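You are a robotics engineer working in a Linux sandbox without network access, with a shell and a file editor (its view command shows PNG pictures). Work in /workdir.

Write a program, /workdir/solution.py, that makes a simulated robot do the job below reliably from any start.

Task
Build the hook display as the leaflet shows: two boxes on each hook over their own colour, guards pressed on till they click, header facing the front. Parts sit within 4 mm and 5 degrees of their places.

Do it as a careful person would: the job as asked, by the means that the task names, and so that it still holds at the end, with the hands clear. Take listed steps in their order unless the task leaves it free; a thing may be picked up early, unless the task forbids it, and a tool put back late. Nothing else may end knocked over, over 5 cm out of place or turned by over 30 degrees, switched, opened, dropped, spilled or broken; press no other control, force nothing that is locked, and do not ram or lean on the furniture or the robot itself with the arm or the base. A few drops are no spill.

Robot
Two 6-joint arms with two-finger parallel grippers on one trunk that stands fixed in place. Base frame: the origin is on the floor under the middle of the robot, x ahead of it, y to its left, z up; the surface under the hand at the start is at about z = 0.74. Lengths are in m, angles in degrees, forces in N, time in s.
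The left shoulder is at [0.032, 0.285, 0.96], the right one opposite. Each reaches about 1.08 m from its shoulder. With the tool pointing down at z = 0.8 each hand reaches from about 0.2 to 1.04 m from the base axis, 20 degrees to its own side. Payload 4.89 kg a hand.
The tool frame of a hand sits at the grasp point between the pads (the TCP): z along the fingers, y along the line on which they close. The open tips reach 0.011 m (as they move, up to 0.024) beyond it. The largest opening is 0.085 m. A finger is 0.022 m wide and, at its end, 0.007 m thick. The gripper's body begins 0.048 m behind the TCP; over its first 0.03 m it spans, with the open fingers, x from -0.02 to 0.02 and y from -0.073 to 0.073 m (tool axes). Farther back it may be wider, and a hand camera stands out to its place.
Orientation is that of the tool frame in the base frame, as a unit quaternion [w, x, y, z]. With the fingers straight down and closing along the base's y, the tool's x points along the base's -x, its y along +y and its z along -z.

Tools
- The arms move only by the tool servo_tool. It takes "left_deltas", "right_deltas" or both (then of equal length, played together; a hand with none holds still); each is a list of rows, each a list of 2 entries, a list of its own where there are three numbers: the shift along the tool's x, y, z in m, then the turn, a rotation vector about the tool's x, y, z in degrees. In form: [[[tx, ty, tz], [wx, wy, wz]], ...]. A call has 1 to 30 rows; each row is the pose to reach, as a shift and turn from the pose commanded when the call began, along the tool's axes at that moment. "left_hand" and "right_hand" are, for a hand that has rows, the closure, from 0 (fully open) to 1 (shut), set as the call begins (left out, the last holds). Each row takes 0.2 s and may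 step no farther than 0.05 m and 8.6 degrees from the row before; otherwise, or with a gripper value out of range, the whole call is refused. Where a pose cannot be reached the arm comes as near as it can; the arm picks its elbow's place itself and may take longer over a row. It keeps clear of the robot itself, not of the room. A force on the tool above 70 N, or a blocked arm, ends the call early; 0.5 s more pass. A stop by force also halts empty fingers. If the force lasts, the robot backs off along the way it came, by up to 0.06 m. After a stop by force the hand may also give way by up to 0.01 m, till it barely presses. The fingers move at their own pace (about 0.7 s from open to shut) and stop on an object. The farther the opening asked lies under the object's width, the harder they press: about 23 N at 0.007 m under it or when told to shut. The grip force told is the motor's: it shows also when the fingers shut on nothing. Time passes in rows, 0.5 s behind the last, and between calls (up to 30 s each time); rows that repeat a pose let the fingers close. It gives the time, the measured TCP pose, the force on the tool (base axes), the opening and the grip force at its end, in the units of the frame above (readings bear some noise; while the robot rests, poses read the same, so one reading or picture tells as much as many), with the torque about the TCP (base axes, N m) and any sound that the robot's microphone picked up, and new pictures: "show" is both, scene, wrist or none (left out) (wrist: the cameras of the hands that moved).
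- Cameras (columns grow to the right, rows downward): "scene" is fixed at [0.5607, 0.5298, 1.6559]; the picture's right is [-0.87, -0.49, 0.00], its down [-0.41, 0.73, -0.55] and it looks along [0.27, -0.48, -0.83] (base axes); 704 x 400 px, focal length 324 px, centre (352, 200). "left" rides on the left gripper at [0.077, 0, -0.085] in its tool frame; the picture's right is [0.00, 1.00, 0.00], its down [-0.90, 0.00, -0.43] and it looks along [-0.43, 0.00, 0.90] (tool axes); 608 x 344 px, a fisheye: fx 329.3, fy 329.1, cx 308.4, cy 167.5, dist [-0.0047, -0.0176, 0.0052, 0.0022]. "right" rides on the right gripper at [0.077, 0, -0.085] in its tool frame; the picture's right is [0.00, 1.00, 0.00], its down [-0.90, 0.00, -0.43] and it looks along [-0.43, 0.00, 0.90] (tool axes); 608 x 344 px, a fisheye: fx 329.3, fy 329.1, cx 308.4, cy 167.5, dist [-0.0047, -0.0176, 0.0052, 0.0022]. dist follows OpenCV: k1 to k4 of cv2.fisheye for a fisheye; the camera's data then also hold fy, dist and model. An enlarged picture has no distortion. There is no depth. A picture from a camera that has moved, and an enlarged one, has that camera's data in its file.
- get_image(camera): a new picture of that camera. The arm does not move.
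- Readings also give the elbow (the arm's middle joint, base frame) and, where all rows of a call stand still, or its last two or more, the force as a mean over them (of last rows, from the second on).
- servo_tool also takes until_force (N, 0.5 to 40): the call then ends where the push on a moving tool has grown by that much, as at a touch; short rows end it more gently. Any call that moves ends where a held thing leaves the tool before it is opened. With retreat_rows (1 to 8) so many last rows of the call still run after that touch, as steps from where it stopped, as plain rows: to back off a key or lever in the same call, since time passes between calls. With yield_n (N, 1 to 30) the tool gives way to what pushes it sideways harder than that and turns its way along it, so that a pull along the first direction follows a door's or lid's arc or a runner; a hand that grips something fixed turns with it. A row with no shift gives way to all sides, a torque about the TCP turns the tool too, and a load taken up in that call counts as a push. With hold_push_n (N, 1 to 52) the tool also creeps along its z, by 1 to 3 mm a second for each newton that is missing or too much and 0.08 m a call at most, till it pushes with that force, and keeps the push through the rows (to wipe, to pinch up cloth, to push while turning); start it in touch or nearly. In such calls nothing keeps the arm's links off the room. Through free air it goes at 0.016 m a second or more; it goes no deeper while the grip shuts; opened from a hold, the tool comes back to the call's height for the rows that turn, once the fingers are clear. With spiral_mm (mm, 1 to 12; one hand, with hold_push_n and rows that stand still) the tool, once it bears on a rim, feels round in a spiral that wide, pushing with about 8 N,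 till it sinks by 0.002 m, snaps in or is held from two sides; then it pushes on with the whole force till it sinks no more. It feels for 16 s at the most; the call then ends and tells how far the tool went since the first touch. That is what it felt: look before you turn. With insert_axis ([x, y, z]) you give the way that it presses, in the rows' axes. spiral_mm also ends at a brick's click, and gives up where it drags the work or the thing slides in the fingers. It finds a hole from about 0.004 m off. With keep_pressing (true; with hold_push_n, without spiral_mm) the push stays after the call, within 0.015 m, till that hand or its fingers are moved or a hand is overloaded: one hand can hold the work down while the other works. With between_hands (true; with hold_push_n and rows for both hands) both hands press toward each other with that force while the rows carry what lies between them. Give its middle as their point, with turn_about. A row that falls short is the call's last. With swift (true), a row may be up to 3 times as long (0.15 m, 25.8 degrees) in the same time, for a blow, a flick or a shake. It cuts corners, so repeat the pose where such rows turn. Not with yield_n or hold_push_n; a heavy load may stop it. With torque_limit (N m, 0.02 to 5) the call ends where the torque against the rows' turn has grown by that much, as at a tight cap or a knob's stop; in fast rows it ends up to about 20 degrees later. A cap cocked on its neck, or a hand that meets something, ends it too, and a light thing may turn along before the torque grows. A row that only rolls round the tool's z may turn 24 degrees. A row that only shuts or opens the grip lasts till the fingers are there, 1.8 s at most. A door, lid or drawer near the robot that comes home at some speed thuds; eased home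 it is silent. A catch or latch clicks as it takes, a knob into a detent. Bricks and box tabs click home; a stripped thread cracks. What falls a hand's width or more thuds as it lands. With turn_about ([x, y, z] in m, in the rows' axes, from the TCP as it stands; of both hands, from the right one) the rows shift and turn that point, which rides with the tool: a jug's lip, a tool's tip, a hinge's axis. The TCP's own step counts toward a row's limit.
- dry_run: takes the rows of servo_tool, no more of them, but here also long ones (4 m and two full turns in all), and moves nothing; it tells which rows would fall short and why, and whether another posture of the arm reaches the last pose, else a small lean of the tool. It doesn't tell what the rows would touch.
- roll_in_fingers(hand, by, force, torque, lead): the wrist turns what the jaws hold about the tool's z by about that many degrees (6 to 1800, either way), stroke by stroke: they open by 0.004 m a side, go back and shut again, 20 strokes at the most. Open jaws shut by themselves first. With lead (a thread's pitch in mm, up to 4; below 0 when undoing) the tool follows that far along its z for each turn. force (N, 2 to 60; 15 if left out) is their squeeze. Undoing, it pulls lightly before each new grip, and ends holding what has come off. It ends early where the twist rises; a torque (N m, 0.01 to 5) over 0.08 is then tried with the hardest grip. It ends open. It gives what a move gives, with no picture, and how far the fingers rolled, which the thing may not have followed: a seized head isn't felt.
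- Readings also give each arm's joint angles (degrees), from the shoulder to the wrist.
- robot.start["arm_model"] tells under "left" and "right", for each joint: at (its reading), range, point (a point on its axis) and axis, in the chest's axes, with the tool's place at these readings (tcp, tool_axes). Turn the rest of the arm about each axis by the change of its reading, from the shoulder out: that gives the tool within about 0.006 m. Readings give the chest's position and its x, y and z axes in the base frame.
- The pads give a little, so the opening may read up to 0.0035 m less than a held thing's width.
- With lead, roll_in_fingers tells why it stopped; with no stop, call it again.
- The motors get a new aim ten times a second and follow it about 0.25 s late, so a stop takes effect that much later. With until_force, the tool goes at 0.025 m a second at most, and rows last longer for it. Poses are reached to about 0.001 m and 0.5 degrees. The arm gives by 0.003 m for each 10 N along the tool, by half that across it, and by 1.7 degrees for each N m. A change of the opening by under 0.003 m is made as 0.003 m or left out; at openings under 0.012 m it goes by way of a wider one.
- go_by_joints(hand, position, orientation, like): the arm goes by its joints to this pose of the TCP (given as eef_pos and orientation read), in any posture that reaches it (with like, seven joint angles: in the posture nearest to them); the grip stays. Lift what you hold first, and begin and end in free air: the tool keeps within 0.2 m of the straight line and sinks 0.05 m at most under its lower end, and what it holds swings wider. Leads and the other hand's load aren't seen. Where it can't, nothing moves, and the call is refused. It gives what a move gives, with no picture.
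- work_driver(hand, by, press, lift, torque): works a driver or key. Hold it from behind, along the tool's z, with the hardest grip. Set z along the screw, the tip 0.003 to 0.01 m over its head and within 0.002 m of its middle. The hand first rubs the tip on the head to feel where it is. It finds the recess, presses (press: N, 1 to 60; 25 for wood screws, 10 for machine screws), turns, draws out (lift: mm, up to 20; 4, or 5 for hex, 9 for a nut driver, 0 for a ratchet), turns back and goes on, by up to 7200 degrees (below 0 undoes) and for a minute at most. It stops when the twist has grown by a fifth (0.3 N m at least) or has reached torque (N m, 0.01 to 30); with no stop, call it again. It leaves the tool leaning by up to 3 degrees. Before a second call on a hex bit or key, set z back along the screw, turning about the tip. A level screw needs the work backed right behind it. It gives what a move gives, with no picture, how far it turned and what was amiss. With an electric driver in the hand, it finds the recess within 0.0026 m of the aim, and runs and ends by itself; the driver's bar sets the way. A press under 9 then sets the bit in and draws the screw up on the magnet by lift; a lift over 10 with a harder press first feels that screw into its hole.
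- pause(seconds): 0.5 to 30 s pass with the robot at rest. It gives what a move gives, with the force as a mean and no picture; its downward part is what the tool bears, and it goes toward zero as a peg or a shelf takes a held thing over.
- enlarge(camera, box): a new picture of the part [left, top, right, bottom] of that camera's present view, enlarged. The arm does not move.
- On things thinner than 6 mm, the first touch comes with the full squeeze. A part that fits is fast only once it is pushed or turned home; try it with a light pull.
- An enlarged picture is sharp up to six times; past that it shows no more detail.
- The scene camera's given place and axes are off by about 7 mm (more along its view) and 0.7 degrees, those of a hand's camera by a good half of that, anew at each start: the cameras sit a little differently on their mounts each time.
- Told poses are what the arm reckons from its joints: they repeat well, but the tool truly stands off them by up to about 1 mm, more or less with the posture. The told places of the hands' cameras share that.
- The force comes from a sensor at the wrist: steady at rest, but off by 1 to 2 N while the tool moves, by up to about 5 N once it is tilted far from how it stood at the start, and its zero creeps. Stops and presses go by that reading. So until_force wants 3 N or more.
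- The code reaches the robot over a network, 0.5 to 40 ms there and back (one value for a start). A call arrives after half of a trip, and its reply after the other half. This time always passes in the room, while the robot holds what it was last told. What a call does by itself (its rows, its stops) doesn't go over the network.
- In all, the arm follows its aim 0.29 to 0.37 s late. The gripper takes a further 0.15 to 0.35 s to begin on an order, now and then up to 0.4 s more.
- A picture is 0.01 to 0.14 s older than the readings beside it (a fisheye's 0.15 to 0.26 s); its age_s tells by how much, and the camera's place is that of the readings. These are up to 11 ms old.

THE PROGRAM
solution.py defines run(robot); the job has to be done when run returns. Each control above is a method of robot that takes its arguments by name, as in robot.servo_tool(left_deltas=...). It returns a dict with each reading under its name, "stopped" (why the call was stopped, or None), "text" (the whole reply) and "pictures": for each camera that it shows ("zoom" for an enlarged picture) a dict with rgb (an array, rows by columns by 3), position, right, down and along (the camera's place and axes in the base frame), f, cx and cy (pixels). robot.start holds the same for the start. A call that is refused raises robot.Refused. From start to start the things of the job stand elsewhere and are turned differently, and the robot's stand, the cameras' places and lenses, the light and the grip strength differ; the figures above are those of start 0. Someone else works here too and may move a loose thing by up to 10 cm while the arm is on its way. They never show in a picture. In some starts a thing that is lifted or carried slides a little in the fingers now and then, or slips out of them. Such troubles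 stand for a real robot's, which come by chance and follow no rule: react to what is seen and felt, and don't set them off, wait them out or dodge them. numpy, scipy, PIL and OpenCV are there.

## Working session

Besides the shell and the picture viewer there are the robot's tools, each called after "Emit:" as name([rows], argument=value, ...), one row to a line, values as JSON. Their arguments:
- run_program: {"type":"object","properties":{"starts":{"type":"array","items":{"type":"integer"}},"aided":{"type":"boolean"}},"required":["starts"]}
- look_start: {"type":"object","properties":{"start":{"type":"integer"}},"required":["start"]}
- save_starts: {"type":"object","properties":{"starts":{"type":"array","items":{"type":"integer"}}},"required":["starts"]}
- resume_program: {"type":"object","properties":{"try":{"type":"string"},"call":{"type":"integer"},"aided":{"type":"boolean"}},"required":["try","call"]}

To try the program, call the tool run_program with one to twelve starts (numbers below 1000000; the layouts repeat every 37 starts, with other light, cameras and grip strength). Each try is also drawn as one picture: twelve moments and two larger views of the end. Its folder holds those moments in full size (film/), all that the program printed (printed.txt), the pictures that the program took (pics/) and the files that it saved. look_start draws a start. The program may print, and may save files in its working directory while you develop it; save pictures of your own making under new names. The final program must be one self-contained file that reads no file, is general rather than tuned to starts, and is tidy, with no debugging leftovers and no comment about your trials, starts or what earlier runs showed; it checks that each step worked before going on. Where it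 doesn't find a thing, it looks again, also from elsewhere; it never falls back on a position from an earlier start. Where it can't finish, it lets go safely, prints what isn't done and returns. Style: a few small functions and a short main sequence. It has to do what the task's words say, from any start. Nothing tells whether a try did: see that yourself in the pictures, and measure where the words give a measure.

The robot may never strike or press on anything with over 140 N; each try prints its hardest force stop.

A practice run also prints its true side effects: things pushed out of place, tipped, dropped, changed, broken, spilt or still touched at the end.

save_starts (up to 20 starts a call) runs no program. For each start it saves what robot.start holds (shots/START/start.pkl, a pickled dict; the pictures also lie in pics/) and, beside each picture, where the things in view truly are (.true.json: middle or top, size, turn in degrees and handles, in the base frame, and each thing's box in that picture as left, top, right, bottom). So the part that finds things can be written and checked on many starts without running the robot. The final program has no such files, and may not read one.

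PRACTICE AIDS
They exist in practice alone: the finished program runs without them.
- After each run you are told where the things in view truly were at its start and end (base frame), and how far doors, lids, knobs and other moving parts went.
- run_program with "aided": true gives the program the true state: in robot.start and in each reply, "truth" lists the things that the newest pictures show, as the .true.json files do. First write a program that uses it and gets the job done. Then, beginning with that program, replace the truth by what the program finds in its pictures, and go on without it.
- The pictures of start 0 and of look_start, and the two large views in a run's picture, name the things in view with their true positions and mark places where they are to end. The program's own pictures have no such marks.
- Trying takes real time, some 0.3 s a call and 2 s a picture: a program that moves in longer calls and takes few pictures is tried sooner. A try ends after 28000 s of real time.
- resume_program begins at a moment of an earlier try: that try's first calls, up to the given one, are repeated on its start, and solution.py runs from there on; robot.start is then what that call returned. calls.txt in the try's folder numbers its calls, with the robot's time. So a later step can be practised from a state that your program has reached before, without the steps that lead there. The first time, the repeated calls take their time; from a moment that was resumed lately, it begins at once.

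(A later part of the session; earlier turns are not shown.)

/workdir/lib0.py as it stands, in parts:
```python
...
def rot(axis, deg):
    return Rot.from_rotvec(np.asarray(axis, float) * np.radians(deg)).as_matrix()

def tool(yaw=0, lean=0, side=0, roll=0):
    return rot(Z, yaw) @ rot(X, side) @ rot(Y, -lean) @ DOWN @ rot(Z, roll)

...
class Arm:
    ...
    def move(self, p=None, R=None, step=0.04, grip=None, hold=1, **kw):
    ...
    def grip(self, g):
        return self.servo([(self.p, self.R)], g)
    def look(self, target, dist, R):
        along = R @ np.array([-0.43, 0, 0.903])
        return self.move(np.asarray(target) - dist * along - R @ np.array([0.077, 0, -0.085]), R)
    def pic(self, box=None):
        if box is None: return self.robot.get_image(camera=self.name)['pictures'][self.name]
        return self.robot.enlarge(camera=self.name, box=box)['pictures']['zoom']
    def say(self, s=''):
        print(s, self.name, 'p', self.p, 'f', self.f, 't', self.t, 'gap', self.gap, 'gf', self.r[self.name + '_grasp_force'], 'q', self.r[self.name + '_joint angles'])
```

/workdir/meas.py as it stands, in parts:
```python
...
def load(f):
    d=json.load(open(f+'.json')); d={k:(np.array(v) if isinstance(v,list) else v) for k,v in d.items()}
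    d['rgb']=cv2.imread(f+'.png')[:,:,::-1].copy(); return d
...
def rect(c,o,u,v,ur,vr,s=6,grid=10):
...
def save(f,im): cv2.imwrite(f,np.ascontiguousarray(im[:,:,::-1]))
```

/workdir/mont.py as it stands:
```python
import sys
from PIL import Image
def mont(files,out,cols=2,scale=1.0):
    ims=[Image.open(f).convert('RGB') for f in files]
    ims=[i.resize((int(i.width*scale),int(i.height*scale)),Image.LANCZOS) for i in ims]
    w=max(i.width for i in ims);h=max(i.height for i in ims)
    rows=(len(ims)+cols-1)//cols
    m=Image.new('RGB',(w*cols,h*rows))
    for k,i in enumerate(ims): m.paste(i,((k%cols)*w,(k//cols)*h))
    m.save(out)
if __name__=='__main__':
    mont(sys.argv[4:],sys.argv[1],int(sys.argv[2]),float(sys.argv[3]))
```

View /workdir/v/a.png

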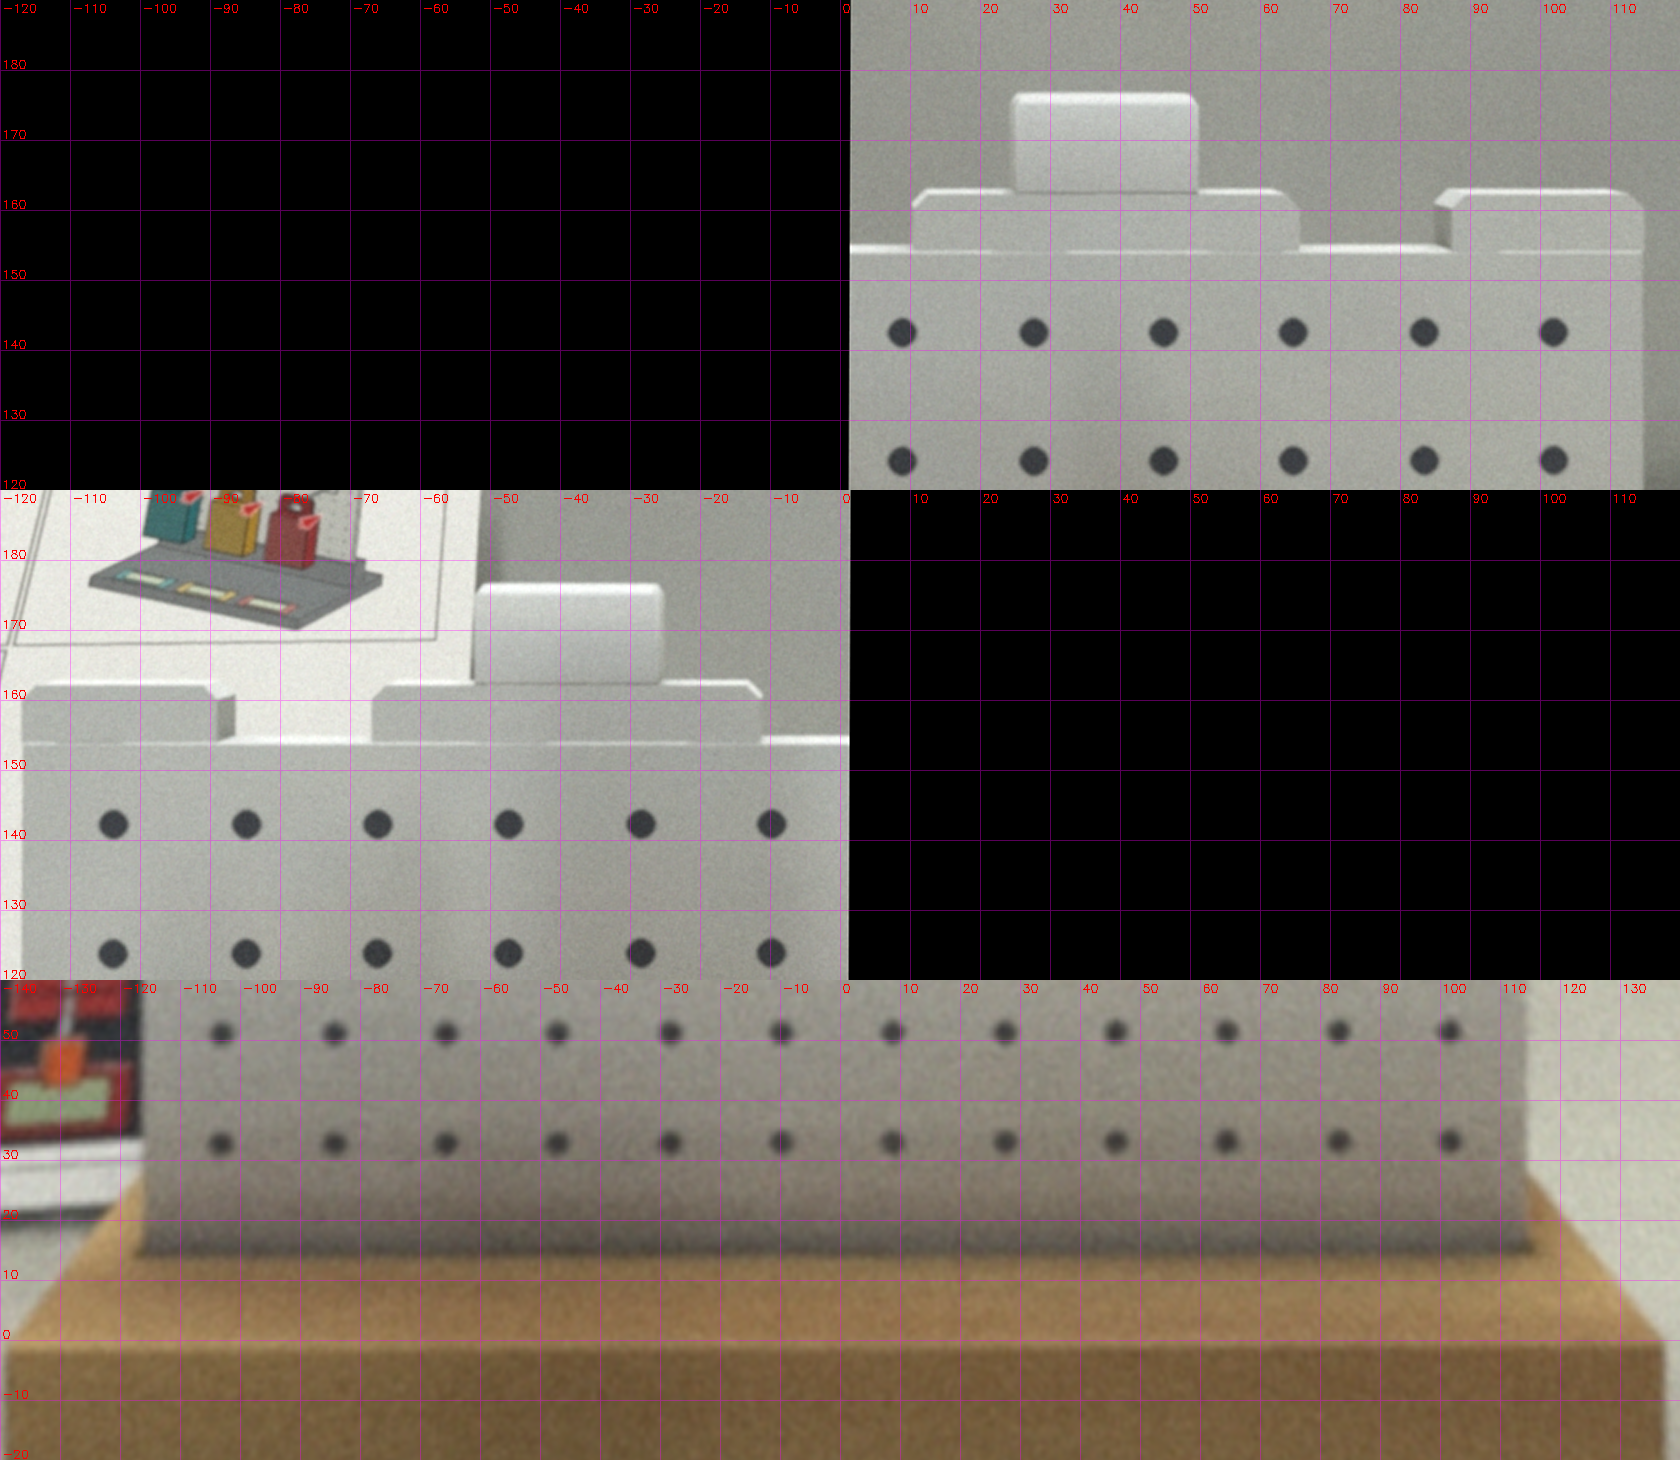

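```bash
cd /workdir; python3 - <<'EOF'
from meas import *
c=load('runs/002_start0/pics/008_zoom')
o=np.array([0.795,-0.05,0])
a=rect(c,o+0.756*Z,-Y,X,(-140,140),(-90,90),3); b=rect(c,o+0.786*Z,-Y,X,(-140,140),(-90,90),3)
P='runs/004_start5/pics/'
c1=load(P+'020_zoom'); c2=load(P+'030_zoom'); c3=load(P+'025_zoom'); c4=load(P+'017_zoom')
h=rect(c1,[0.8,-0.344,0.74],X,Z,(-55,65),(-5,70),7)
R=rot(Z,3)
bx=rect(c2,np.array([0.691,0.261,0.74])-0.011*R[:,0],-R[:,1],Z,(-35,35),(-5,70),7)
tb=rect(c2,np.array([0.691,0.261,0.74])-0.0015*R[:,0],-R[:,1],Z,(-25,25),(25,100),7)
s=rect(c3,o+0.786*Z,-Y,X,(70,140),(20,85),7)
hk=rect(c4,[0.8,-0.294,0.799],-Y,X,(-85,85),(10,75),7)
def pad(i,w): return np.pad(i,((0,0),(0,w-i.shape[1]),(0,0)))
save('v/a.png',np.vstack([pad(np.hstack([a,b]),1690),pad(np.hstack([h,bx,tb]),1690),pad(np.hstack([s,hk]),1690)]))
EOF
```

```text
(no output)
```

View /workdir/v/a.png

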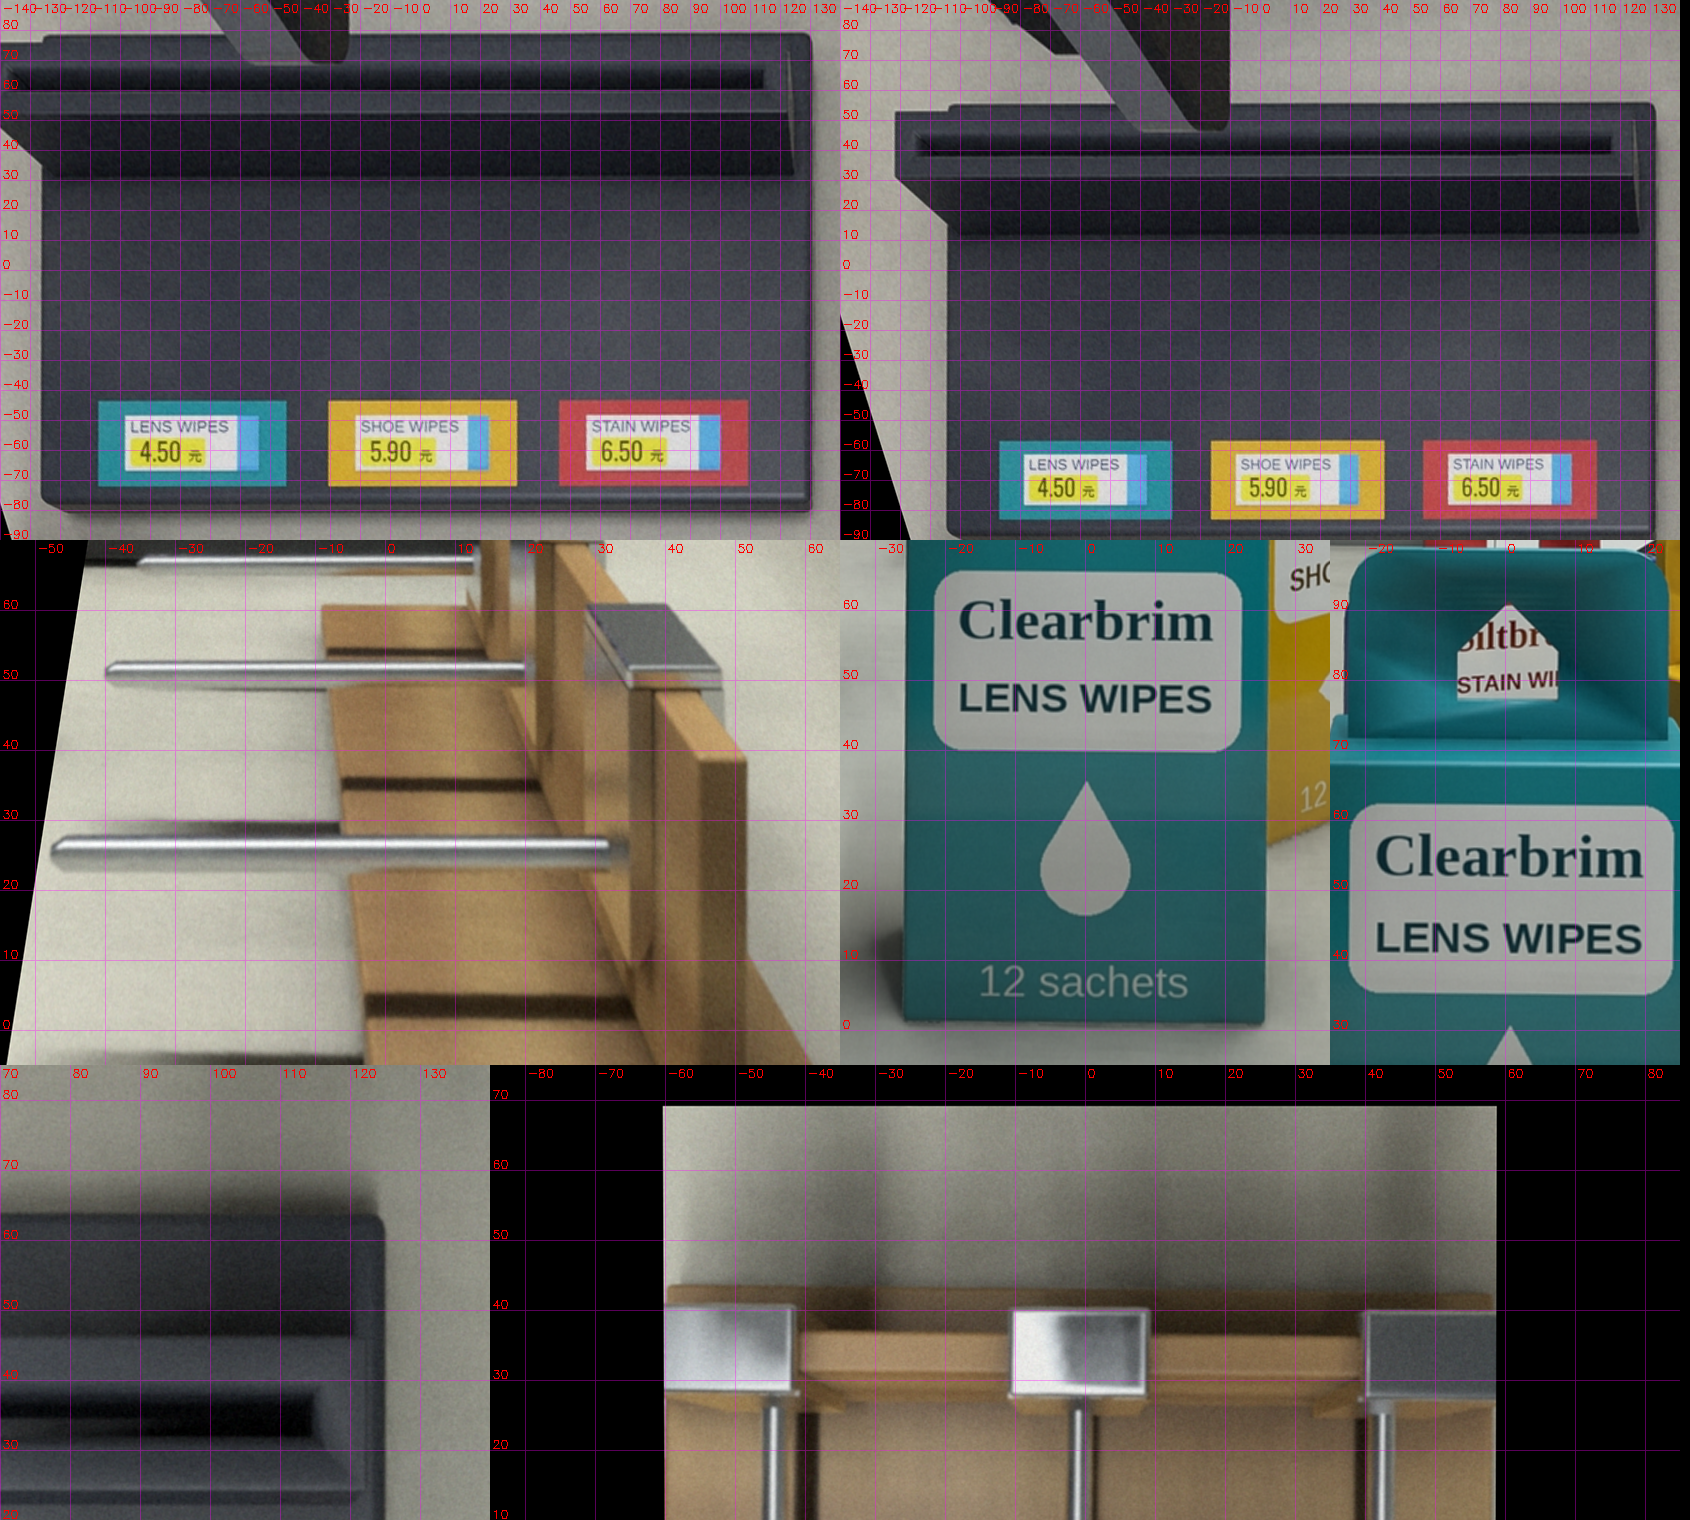

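```bash
cd /workdir; cat > exp.py <<'EOF'
def truth(r, name): return [t for t in r['truth'] if t['name'] == name]
def run(robot):
    L, R = Arm(robot, 'left'), Arm(robot, 'right')
    st = robot.start
    pan = truth(st, 'peg panel')[0]; foot = np.array(truth(st, 'display foot')[0]['centre'])
    yaw = pan['yaw'] + 90; A = rot(Z, yaw); o = np.array(pan['centre'][:2] + [0.746])
    g = np.array([-0.0012, -0.038, 0.1857])
    T = tool(yaw, 45)
    R.move(o + A @ g - 0.07 * T[:, 2], T, grip=0.042); R.move(o + A @ g - 0.04 * T[:, 2], T)
    R.move(o + A @ g, T, step=0.015); R.say('at tab')
    R.grip(0.0); R.say('gripped'); R.pic()
    R.move(R.p + 0.07 * Z, step=0.015); R.say('lifted'); R.pic()
    slot = np.array([foot[0] + 0.040, foot[1], 0.756])
    R.move(slot + g + 0.06 * Z, tool(0, 45)); R.move(slot + g + 0.04 * Z, tool(0, 45)); R.say('over'); R.pic()
    r = R.move(slot + g - 0.012 * Z, step=0.005, until_force=6); R.say('down'); print(r['text'][-400:]); R.pic()
    R.grip(0.042); R.move(R.p - 0.06 * R.R[:, 2]); R.pic()
    robot.get_image(camera='scene')
    hooks = truth(st, 'display hook')
    h = hooks[0]; yaw = h['yaw'] + 90; A = rot(Z, yaw); T = tool(yaw, 25)
    o = np.array(h['centre'][:2] + [0.799]) + A @ [0.039, 0, 0]
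    g = np.array([-0.034, 0, -0.031]) - 0.014 * tool(0, 25)[:, 2]
    R.move(R.p + [-0.05, 0, 0.05]); R.move(o + A @ g + 0.15 * Z, T, grip=0.02)
    R.move(o + A @ g + 0.05 * Z, T); R.pic(); R.move(o + A @ g, T, step=0.015); R.say('at rod'); R.pic()
    R.grip(0); R.say('gripped'); R.pic()
    R.move(R.p + 0.05 * Z, step=0.01); R.say('lifted'); R.pic()
    R.move([0.68, -0.1, 1.0], tool(0, 25)); R.pic()
    L.look(R.p + [0.02, 0, -0.01], 0.2, tool(-90, 60)); L.say(); L.pic(); L.pic([208, 60, 408, 260])
    L.move([0.6, 0.35, 1.1], tool(0, 0))
EOF
cat lib0.py exp.py > solution.py
```

```text
(no output)
```

Emit:
run_program(starts=[5], aided=true)

```text
start 5: the program ran to its end; ended at 37 s after 32 calls; force stops 0; side effects: hd hook0 is still touched; picture: runs/005_start5/film.png
truly, at the start (base frame, m): peg panel middle [0.994, -0.21, 0.835], turned -101.0 degrees; header sign middle [0.922, 0.211, 0.768], turned -58.0 degrees; display hook middle [0.8, -0.244, 0.779], turned -90.0 degrees; lens wipes box middle [0.691, 0.261, 0.787], turned -87.0 degrees; lens wipes box middle [0.777, 0.339, 0.787], turned -155.0 degrees; display hook middle [0.8, -0.294, 0.779], turned -90.0 degrees; shoe wipes box middle [0.746, 0.217, 0.787], turned -56.0 degrees; shoe wipes box middle [0.775, 0.123, 0.787], turned -91.0 degrees; display hook middle [0.8, -0.344, 0.779], turned -90.0 degrees; stain wipes box middle [0.707, 0.143, 0.787], turned 177.0 degrees; stain wipes box middle [0.822, 0.259, 0.787], turned -70.0 degrees; tip guard middle [0.683, -0.222, 0.75], turned 144.0 degrees; tip guard middle [0.721, -0.27, 0.75], turned -96.0 degrees; tip guard middle [0.784, -0.431, 0.75], turned -86.0 degrees; hook rest middle [0.828, -0.294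, 0.768], turned -90.0 degrees; display foot middle [0.795, -0.05, 0.763], turned -90.0 degrees
truly, at the end (base frame, m): peg panel middle [0.835, -0.05, 0.845], turned -90.0 degrees; header sign middle [0.922, 0.211, 0.768], turned -58.0 degrees; display hook middle [0.681, -0.1, 0.999], turned -90.0 degrees; lens wipes box middle [0.691, 0.261, 0.787], turned -87.0 degrees; lens wipes box middle [0.777, 0.339, 0.787], turned -155.0 degrees; display hook middle [0.8, -0.294, 0.779], turned -90.0 degrees; shoe wipes box middle [0.746, 0.217, 0.787], turned -56.0 degrees; shoe wipes box middle [0.775, 0.123, 0.787], turned -91.0 degrees; display hook middle [0.799, -0.344, 0.779], turned -90.0 degrees; stain wipes box middle [0.707, 0.143, 0.787], turned 177.0 degrees; stain wipes box middle [0.822, 0.259, 0.787], turned -70.0 degrees; tip guard middle [0.683, -0.222, 0.75], turned 144.0 degrees; tip guard middle [0.721, -0.27, 0.75], turned -96.0 degrees; tip guard middle [0.784, -0.431, 0.75], turned -86.0 degrees; display foot middle [0.795, -0.05, 0.763], turned -90.0 degrees; hook rest middle [0.828, -0.294, 0.768], turned -90.0 degrees
at tab right p [ 0.9856 -0.2481  0.932 ] f [-0.4  2.9 -1.9] t [-0.32 -0.22 -0.31] gap 0.042 gf 0.0 q [5.3, 55.0, 0.0, 60.7, 159.4, 101.6, 11.6]
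gripped right p [ 0.9855 -0.2481  0.9321] f [-0.5  2.8 -1.5] t [-0.33 -0.23 -0.3 ] gap 0.0255 gf 42.3 q [5.3, 54.9, 0.0, 60.7, 159.4, 101.6, 11.6]
lifted right p [ 0.986  -0.2485  1.0021] f [-0.6  3.3 -3.9] t [-0.42 -0.23 -0.38] gap 0.0255 gf 42.2 q [5.3, 50.9, 0.0, 57.6, 152.1, 101.4, 11.7]
over right p [ 0.8344 -0.0887  0.9825] f [-1.3  3.2 -4.1] t [-0.38 -0.32 -0.36] gap 0.0255 gf 42.7 q [17.6, 39.2, 0.0, 82.4, 165.4, 102.5, 12.7]
STOP stopped in row 11 (right hand): the force on the tool changed by as much as was asked; the commanded pose now lies on the row's line, as far along as the tool got
down right p [ 0.8337 -0.0878  0.9422] f [-1.   3.3 -1.6] t [-0.21 -0.29 -0.34] gap 0.0255 gf 43.0 q [17.6, 42.2, 0.0, 84.0, 170.2, 102.3, 12.3]
0, 84.0, 170.2, 102.3, 12.3]
right_elbow: [0.3301, -0.3271, 1.2749]
right joints allow a turn about the tool's z of: [160.0, -180.0]
chest position: [0.0001, 0.0002, 0.9601]
chest axes: [[1.0, 0.0, 0.0], [0.0, 1.0, 0.0], [0.0, 0.0, 1.0]]
stopped in row 11 (right hand): the force on the tool changed by as much as was asked; the commanded pose now lies on the row's line, as far along as the tool got
at rod right p [ 0.7994 -0.2446  0.7808] f [-0.9  2.2 -1. ] t [-0.28 -0.17 -0.14] gap 0.02 gf 0.1 q [3.8, 45.6, 0.0, 94.2, 164.7, 91.9, 3.3]
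gripped right p [ 0.7995 -0.2446  0.7807] f [-0.8  2.  -1. ] t [-0.25 -0.17 -0.14] gap 0.0043 gf 38.2 q [3.8, 45.6, 0.0, 94.2, 164.7, 91.8, 3.3]
lifted right p [ 0.7994 -0.2443  0.8302] f [-0.9  2.  -1.6] t [-0.24 -0.18 -0.17] gap 0.0043 gf 37.9 q [3.8, 40.7, 0.0, 93.8, 159.4, 91.8, 3.3]
 left p [ 0.6999 -0.013   1.0304] f [-0.7  0.3  0.2] t [ 0.   -0.13  0.14] gap 0.0853 gf 0.0 q [7.8, 32.0, 0.0, 87.3, 132.6, 30.9, -74.8]
```

```bash
cd /workdir; P=runs/005_start5/pics; ls $P | grep png | tr '\n' ' '; python3 mont.py v/a.png 3 1 $(ls $P/*_right.png | tail -n +2) $(ls $P/*_left.png | tail -n 1)
```

```text
000_left.png 000_right.png 000_scene.png 006_right.png 008_right.png 012_right.png 014_right.png 018_right.png 019_scene.png 023_right.png 026_right.png 028_right.png 030_right.png 033_right.png 035_left.png 036_zoom.png 
```

View /workdir/v/a.png

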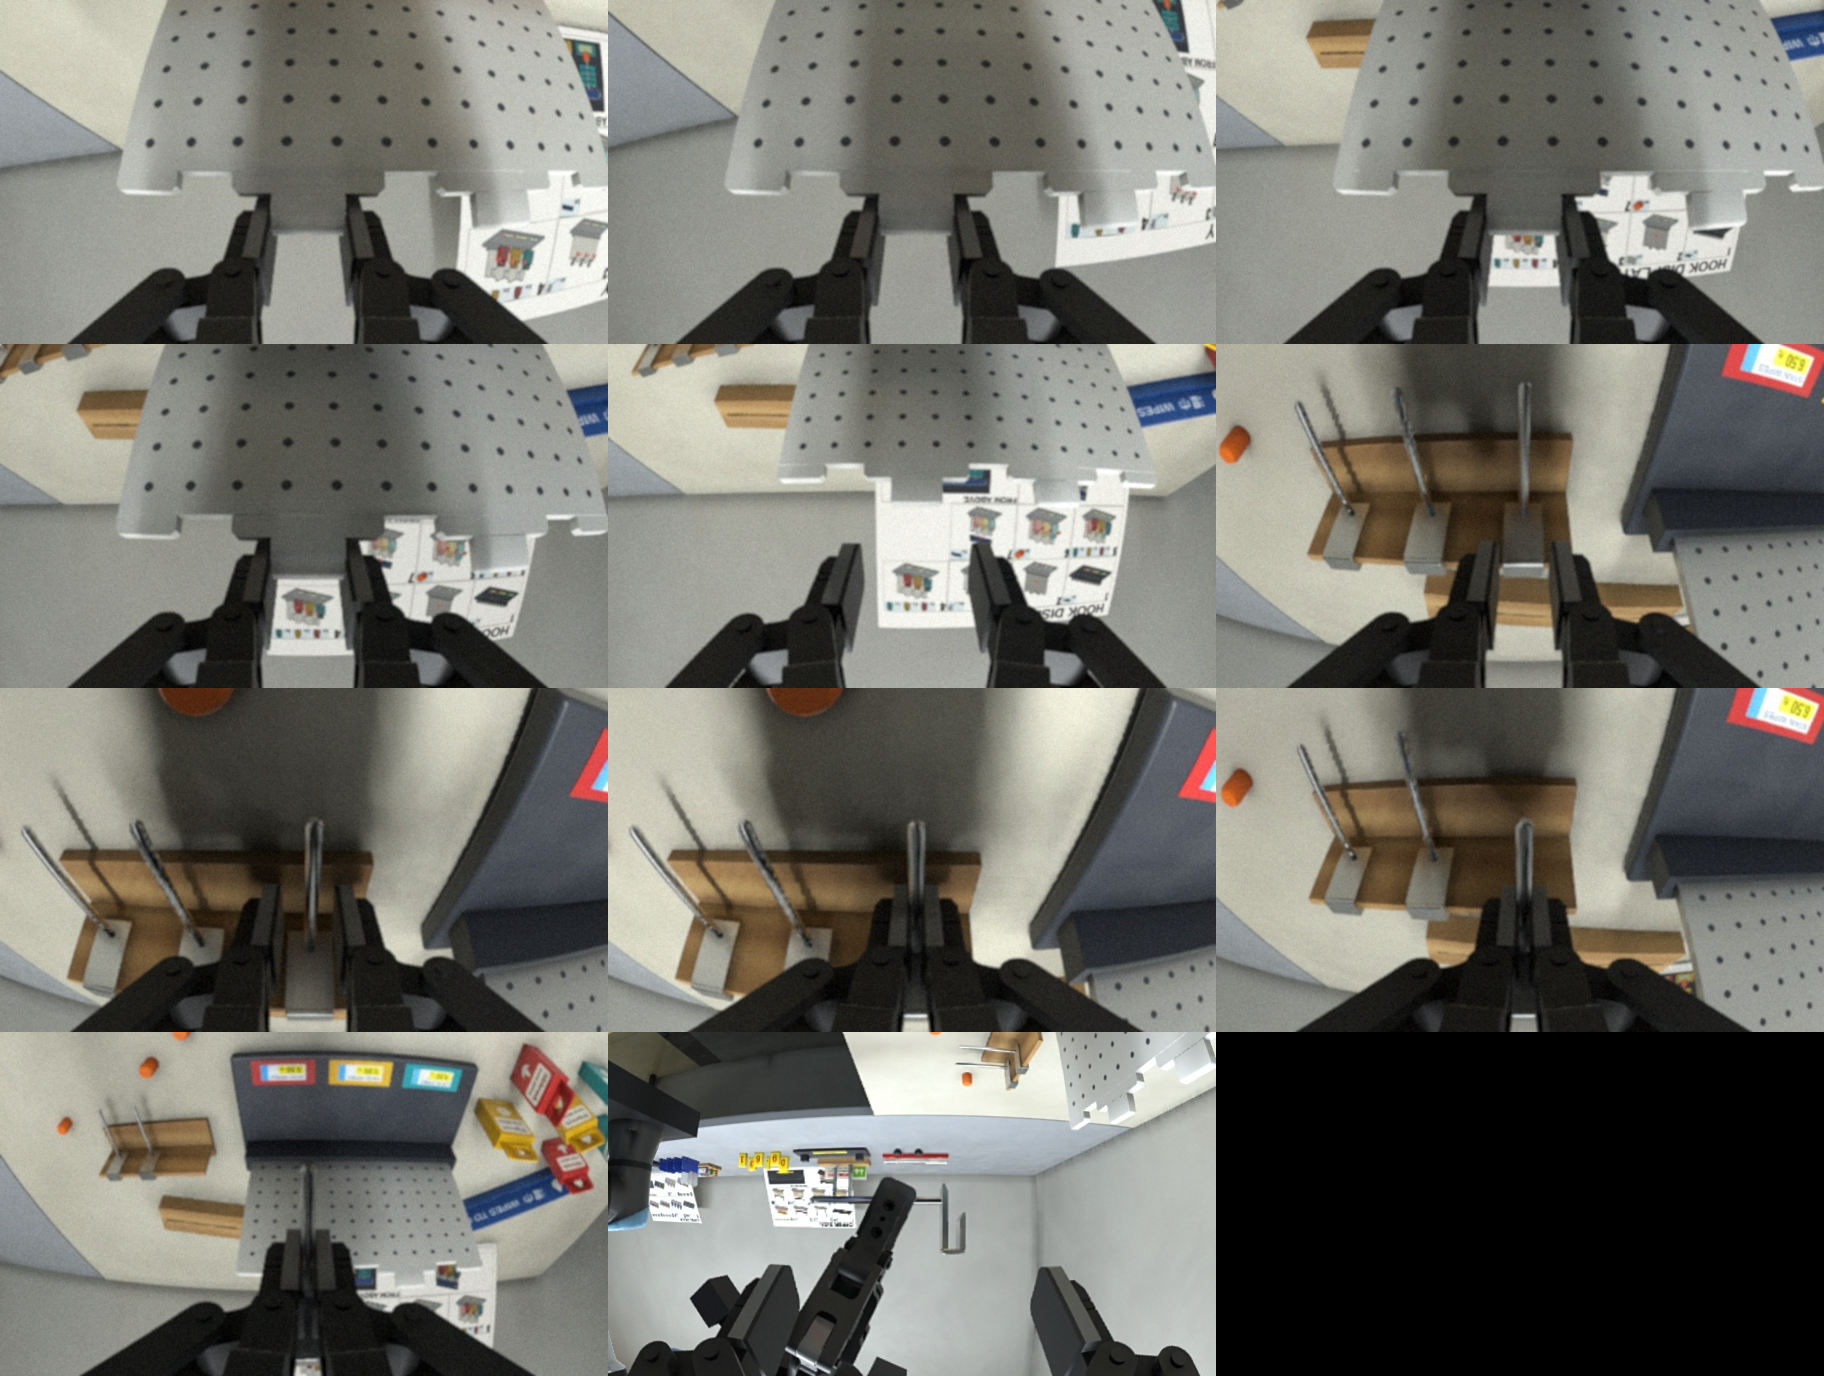

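```bash
cd /workdir; cat > exp.py <<'EOF'
def truth(r, name): return [t for t in r['truth'] if t['name'] == name]
def tail(r): return r['text'].split('chest axes')[1][60:], [k for k in r if 'sound' in k and print(k, r[k])]
def run(robot):
    L, R = Arm(robot, 'left'), Arm(robot, 'right')
    slot = np.array([0.835, -0.05, 0.756])
    gh = np.array([-0.034, 0, -0.031]) - 0.014 * tool(0, 25)[:, 2]
    def hang_hook(k):
        o = slot + [0, 0.076 * k, 0.160]
        R.move(o + gh + [-0.02, 0, 0.05], tool(0, 25)); R.move(o + gh + [-0.006, 0, 0.024], tool(0, 25)); R.say('before')
        r = R.move(o + gh + [0.004, 0, 0.024], step=0.002, until_force=3); R.say('touch')
        r = R.move(R.p + [-0.0003, 0, -0.03], step=0.004, until_force=5); R.say('down'); print(tail(r))
        R.grip(0.02); R.move(R.p - 0.06 * R.R[:, 2])
    hang_hook(1)
    for k, y in ((0, -0.294), (-1, -0.344)):
        o = np.array([0.839, y, 0.799])
        R.move(o + gh + 0.17 * Z, tool(0, 25)); R.move(o + gh + 0.04 * Z, tool(0, 25)); R.move(o + gh, step=0.015); R.grip(0); R.move(R.p + 0.05 * Z, step=0.015); R.move(R.p + [-0.04, 0, 0.1])
        hang_hook(k)
    R.look(slot + [-0.03, 0, 0.13], 0.2, tool(0, 45)); R.pic()
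    R.move([0.6, -0.4, 1.05], tool(0, 0), grip=0.04)
    # box
    for (x, y, yaw, k, dx) in ((0.691, 0.261, 3, 1, -0.024), (0.777, 0.339, -65, 1, -0.048)):
        T = tool(yaw, 35); o = np.array([x, y, 0.74]); g = np.array([0, 0, 0.056]) - 0.008 * tool(0, 35)[:, 2]
        L.move(o + rot(Z, yaw) @ g + 0.15 * Z, T, grip=0.066); L.move(o + rot(Z, yaw) @ g + 0.07 * Z, T); L.pic()
        L.move(o + rot(Z, yaw) @ g, T, step=0.02); L.say('at box'); L.grip(0.046); L.say('grip'); L.move(L.p + 0.15 * Z); L.say('up'); L.pic()
        o = slot + [0, 0.076 * k, 0.129 - 0.0805]
        L.move(o + g + [-0.12, 0, 0.08], tool(0, 35)); L.move(o + g + [-0.10, 0, 0], tool(0, 35)); L.pic()
        r = L.move(o + g + [dx, 0, 0], step=0.005, until_force=4); L.say('in'); L.pic()
        r = L.move(L.p - 0.01 * Z, step=0.002, until_force=3); L.say('down')
        L.grip(0.06); L.move(L.p - 0.07 * L.R[:, 2]); L.pic()
    L.move([0.6, 0.35, 1.05], tool(0, 0), grip=0.085)
    # guard
    o = np.array([0.683, -0.222, 0.74])
    R.move(o + [0, 0, 0.1], tool(0, 0)); R.move(o + [0, 0, 0.06], tool(0, 0)); R.pic(); R.move(o + [0, 0, 0.029], step=0.01); R.grip(0); R.say('guard'); R.move(R.p + 0.15 * Z); R.pic()
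    R.move([0.62, -0.05, 1.0], tool(90, 80)); R.say(); R.pic()
    L.look(R.p + [0, 0.02, 0], 0.15, tool(-90, 60)); L.say(); L.pic([258, 110, 358, 210])
    L.move([0.6, 0.35, 1.05], tool(0, 0), grip=0.085)
    R.move([0.66, -0.126, 0.95], tool(0, 90)); R.say(); R.move([0.70, -0.126, 0.885], tool(0, 90)); R.say(); R.pic()
EOF
cat lib0.py exp.py > solution.py
```

```text
(no output)
```

Emit:
resume_program(try="005_start5", call=32, aided=true)

```text
start 5: the program ran to its end; ended at 159 s after 81 calls; force stops 0; side effects: hd guard0 is still touched; picture: runs/006_start5/film.png
truly, at the start (base frame, m): peg panel middle [0.994, -0.21, 0.835], turned -101.0 degrees; header sign middle [0.922, 0.211, 0.768], turned -58.0 degrees; display hook middle [0.8, -0.244, 0.779], turned -90.0 degrees; lens wipes box middle [0.691, 0.261, 0.787], turned -87.0 degrees; lens wipes box middle [0.777, 0.339, 0.787], turned -155.0 degrees; display hook middle [0.8, -0.294, 0.779], turned -90.0 degrees; shoe wipes box middle [0.746, 0.217, 0.787], turned -56.0 degrees; shoe wipes box middle [0.775, 0.123, 0.787], turned -91.0 degrees; display hook middle [0.8, -0.344, 0.779], turned -90.0 degrees; stain wipes box middle [0.707, 0.143, 0.787], turned 177.0 degrees; stain wipes box middle [0.822, 0.259, 0.787], turned -70.0 degrees; tip guard middle [0.683, -0.222, 0.75], turned 144.0 degrees; tip guard middle [0.721, -0.27, 0.75], turned -96.0 degrees; tip guard middle [0.784, -0.431, 0.75], turned -86.0 degrees; hook rest middle [0.828, -0.294, 0.768], turned -90.0 degrees; display foot middle [0.795, -0.05, 0.763], turned -90.0 degrees
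truly, at the end (base frame, m): peg panel middle [0.834, -0.05, 0.845], turned -90.0 degrees; header sign middle [0.922, 0.211, 0.768], turned -58.0 degrees; display hook middle [0.795, 0.026, 0.895], turned -90.0 degrees; lens wipes box middle [0.813, 0.026, 0.848], turned -90.0 degrees; lens wipes box middle [0.788, 0.026, 0.847], turned -90.0 degrees; display hook middle [0.795, -0.05, 0.895], turned -90.0 degrees; shoe wipes box middle [0.746, 0.217, 0.787], turned -56.0 degrees; shoe wipes box middle [0.775, 0.123, 0.787], turned -91.0 degrees; display hook middle [0.795, -0.126, 0.895], turned -90.0 degrees; stain wipes box middle [0.707, 0.143, 0.787], turned 177.0 degrees; stain wipes box middle [0.822, 0.259, 0.787], turned -70.0 degrees; tip guard middle [0.719, -0.127, 0.885], turned 90.0 degrees; tip guard middle [0.721, -0.27, 0.75], turned -96.0 degrees; tip guard middle [0.784, -0.431, 0.75], turned -86.0 degrees; display foot middle [0.795, -0.05, 0.763], turned -90.0 degrees; hook rest middle [0.828, -0.294, 0.768], turned -90.0 degrees
mmanded pose now lies on the row's line, as far along as the tool got", [])
at box left p [0.6863 0.261  0.8029] f [1.4 0.9 0.8] t [-0.16  0.26 -0.06] gap 0.0664 gf 0.1 q [3.6, 36.6, 0.0, 119.1, 190.5, 93.5, 5.5]
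grip left p [0.6862 0.261  0.8032] f [1.7 0.6 0.8] t [-0.12  0.29 -0.03] gap 0.0493 gf 16.8 q [3.6, 36.5, 0.0, 119.1, 190.5, 93.5, 5.5]
up left p [0.6862 0.2602 0.9532] f [ 1.8  0.4 -0.4] t [-0.09  0.24 -0.01] gap 0.0493 gf 16.7 q [3.7, 17.9, 0.0, 115.6, 168.3, 93.5, 5.6]
in left p [0.807  0.0256 0.8672] f [ 1.6  0.5 -0.1] t [-0.12  0.23 -0.02] gap 0.0493 gf 17.4 q [22.3, 47.8, 0.0, 79.0, 159.8, 102.7, 18.8]
STOP stopped in row 5 (left hand): the force on the tool changed by as much as was asked; the commanded pose now lies on the row's line, as far along as the tool got
down left p [0.8069 0.0256 0.864 ] f [1.2 0.9 0.3] t [-0.11  0.2  -0.03] gap 0.0493 gf 17.2 q [22.3, 48.0, 0.0, 79.1, 160.1, 102.6, 18.8]
at box left p [0.7754 0.3433 0.8026] f [-0.2 -0.2  0.4] t [ 0.02 -0.04  0.07] gap 0.0664 gf 0.0 q [-16.0, 41.3, 0.0, 96.2, 143.9, 55.5, -79.0]
grip left p [0.7754 0.3433 0.8028] f [-0.3 -0.3  0.8] t [ 0.06 -0.04  0.08] gap 0.0493 gf 17.2 q [-16.0, 41.3, 0.0, 96.2, 143.9, 55.5, -79.0]
up left p [0.7754 0.3432 0.9528] f [ 0.6  0.1 -0.4] t [-0.04  0.01  0.  ] gap 0.0493 gf 17.4 q [-16.0, 28.7, 0.0, 90.8, 125.8, 55.5, -79.0]
in left p [0.7831 0.0262 0.8666] f [ 0.7  0.1 -0.2] t [-0.06  0.11  0.  ] gap 0.0493 gf 17.0 q [23.0, 45.5, 0.0, 83.5, 161.6, 102.7, 19.1]
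STOP stopped in row 6 (left hand): the force on the tool changed by as much as was asked; the commanded pose now lies on the row's line, as far along as the tool got
down left p [0.7831 0.0257 0.8628] f [1.3 0.1 1.3] t [-0.1   0.22 -0.02] gap 0.0493 gf 16.9 q [23.0, 45.8, 0.0, 83.5, 162.0, 102.7, 19.1]
guard right p [ 0.6829 -0.2224  0.7687] f [-0.5  1.   0.8] t [-0.16 -0.07  0.02] gap 0.0177 gf 42.6 q [5.8, 38.7, 0.0, 97.0, 135.8, 90.1, 5.8]
 right p [ 0.6201 -0.0501  1.0007] f [-3.5 -2.3 -2. ] t [ 0.33 -0.12 -0.48] gap 0.0177 gf 43.3 q [-0.3, 27.7, 0.0, 110.3, 136.1, 9.9, -91.9]
 left p [0.6218 0.0072 1.0363] f [-1.   0.   0.1] t [-0.01 -0.14  0.19] gap 0.0853 gf 0.1 q [6.9, 21.8, 0.0, 102.1, 136.3, 30.7, -76.0]
 right p [ 0.6596 -0.1262  0.9494] f [-1.7  2.2 -5. ] t [ 0.03 -0.7  -0.35] gap 0.0177 gf 42.9 q [22.6, 51.5, 0.0, 112.1, 253.7, 112.6, 0.3]
 right p [ 0.6998 -0.1269  0.8849] f [-1.5  2.1 -4.6] t [ 0.02 -0.65 -0.36] gap 0.0177 gf 43.3 q [20.7, 61.4, 0.0, 103.4, 254.9, 110.7, -0.2]
```

```bash
cd /workdir; P=runs/006_start5/pics; grep -v STOP runs/006_start5/printed.txt | head -12 | cut -c1-130; ls $P | grep png | tr '\n' ' '; python3 mont.py v/a.png 4 0.8 $(ls $P/*_right.png $P/*_left.png | tail -n +3 ) ; python3 mont.py v/b.png 2 1 $P/*zoom.png runs/005_start5/pics/036_zoom.png
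```

```text
before right p [0.7895 0.0257 0.9219] f [-1.   2.2 -1.9] t [-0.26 -0.2  -0.16] gap 0.0043 gf 38.6 q [25.4, 45.8, 0.0, 67.5, 136.5,
touch right p [0.7971 0.026  0.921 ] f [-2.5  2.4 -1.3] t [-0.3  -0.1  -0.15] gap 0.0043 gf 38.7 q [25.2, 46.7, 0.0, 65.9, 135.8, 
down right p [0.7964 0.0259 0.911 ] f [-1.5  2.5 -1. ] t [-0.3  -0.17 -0.17] gap 0.0043 gf 39.2 q [25.2, 47.2, 0.0, 66.6, 137.0, 1
("\nstopped in row 5 (right hand): the force on the tool changed by as much as was asked; the commanded pose now lies on the row's
before right p [ 0.7891 -0.0497  0.9213] f [-1.3  1.6 -1.3] t [-0.21 -0.21 -0.13] gap 0.0043 gf 38.5 q [20.0, 40.6, 0.0, 77.1, 141
touch right p [ 0.7971 -0.0505  0.9217] f [-2.7  2.9 -1. ] t [-0.34 -0.16 -0.18] gap 0.0043 gf 38.4 q [19.7, 41.4, 0.0, 75.5, 140.
down right p [ 0.7967 -0.0506  0.9061] f [-1.   1.6 -0.8] t [-0.2  -0.16 -0.11] gap 0.0043 gf 38.7 q [19.7, 42.4, 0.0, 76.5, 142.8
("d in row 7 (right hand): the force on the tool changed by as much as was asked; the commanded pose now lies on the row's line, a
before right p [ 0.7892 -0.1266  0.922 ] f [-1.1  1.8 -1.4] t [-0.22 -0.18 -0.12] gap 0.0043 gf 38.5 q [14.0, 36.4, 0.0, 84.6, 145
touch right p [ 0.797  -0.1257  0.921 ] f [-2.4  1.7 -1.4] t [-0.19 -0.12 -0.1 ] gap 0.0043 gf 38.5 q [13.9, 37.4, 0.0, 83.1, 144.
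down right p [ 0.7965 -0.1259  0.9051] f [-0.3  2.3 -1.9] t [-0.28 -0.11 -0.18] gap 0.0043 gf 38.9 q [13.9, 38.4, 0.0, 84.0, 146.7
("\nstopped in row 7 (right hand): the force on the tool changed by as much as was asked; the commanded pose now lies on the row's
080_right.png 085_left.png 090_left.png 093_left.png 096_left.png 100_left.png 104_left.png 109_left.png 112_left.png 115_left.png 119_left.png 124_right.png 129_right.png 131_right.png 134_zoom.png 139_right.png 
```

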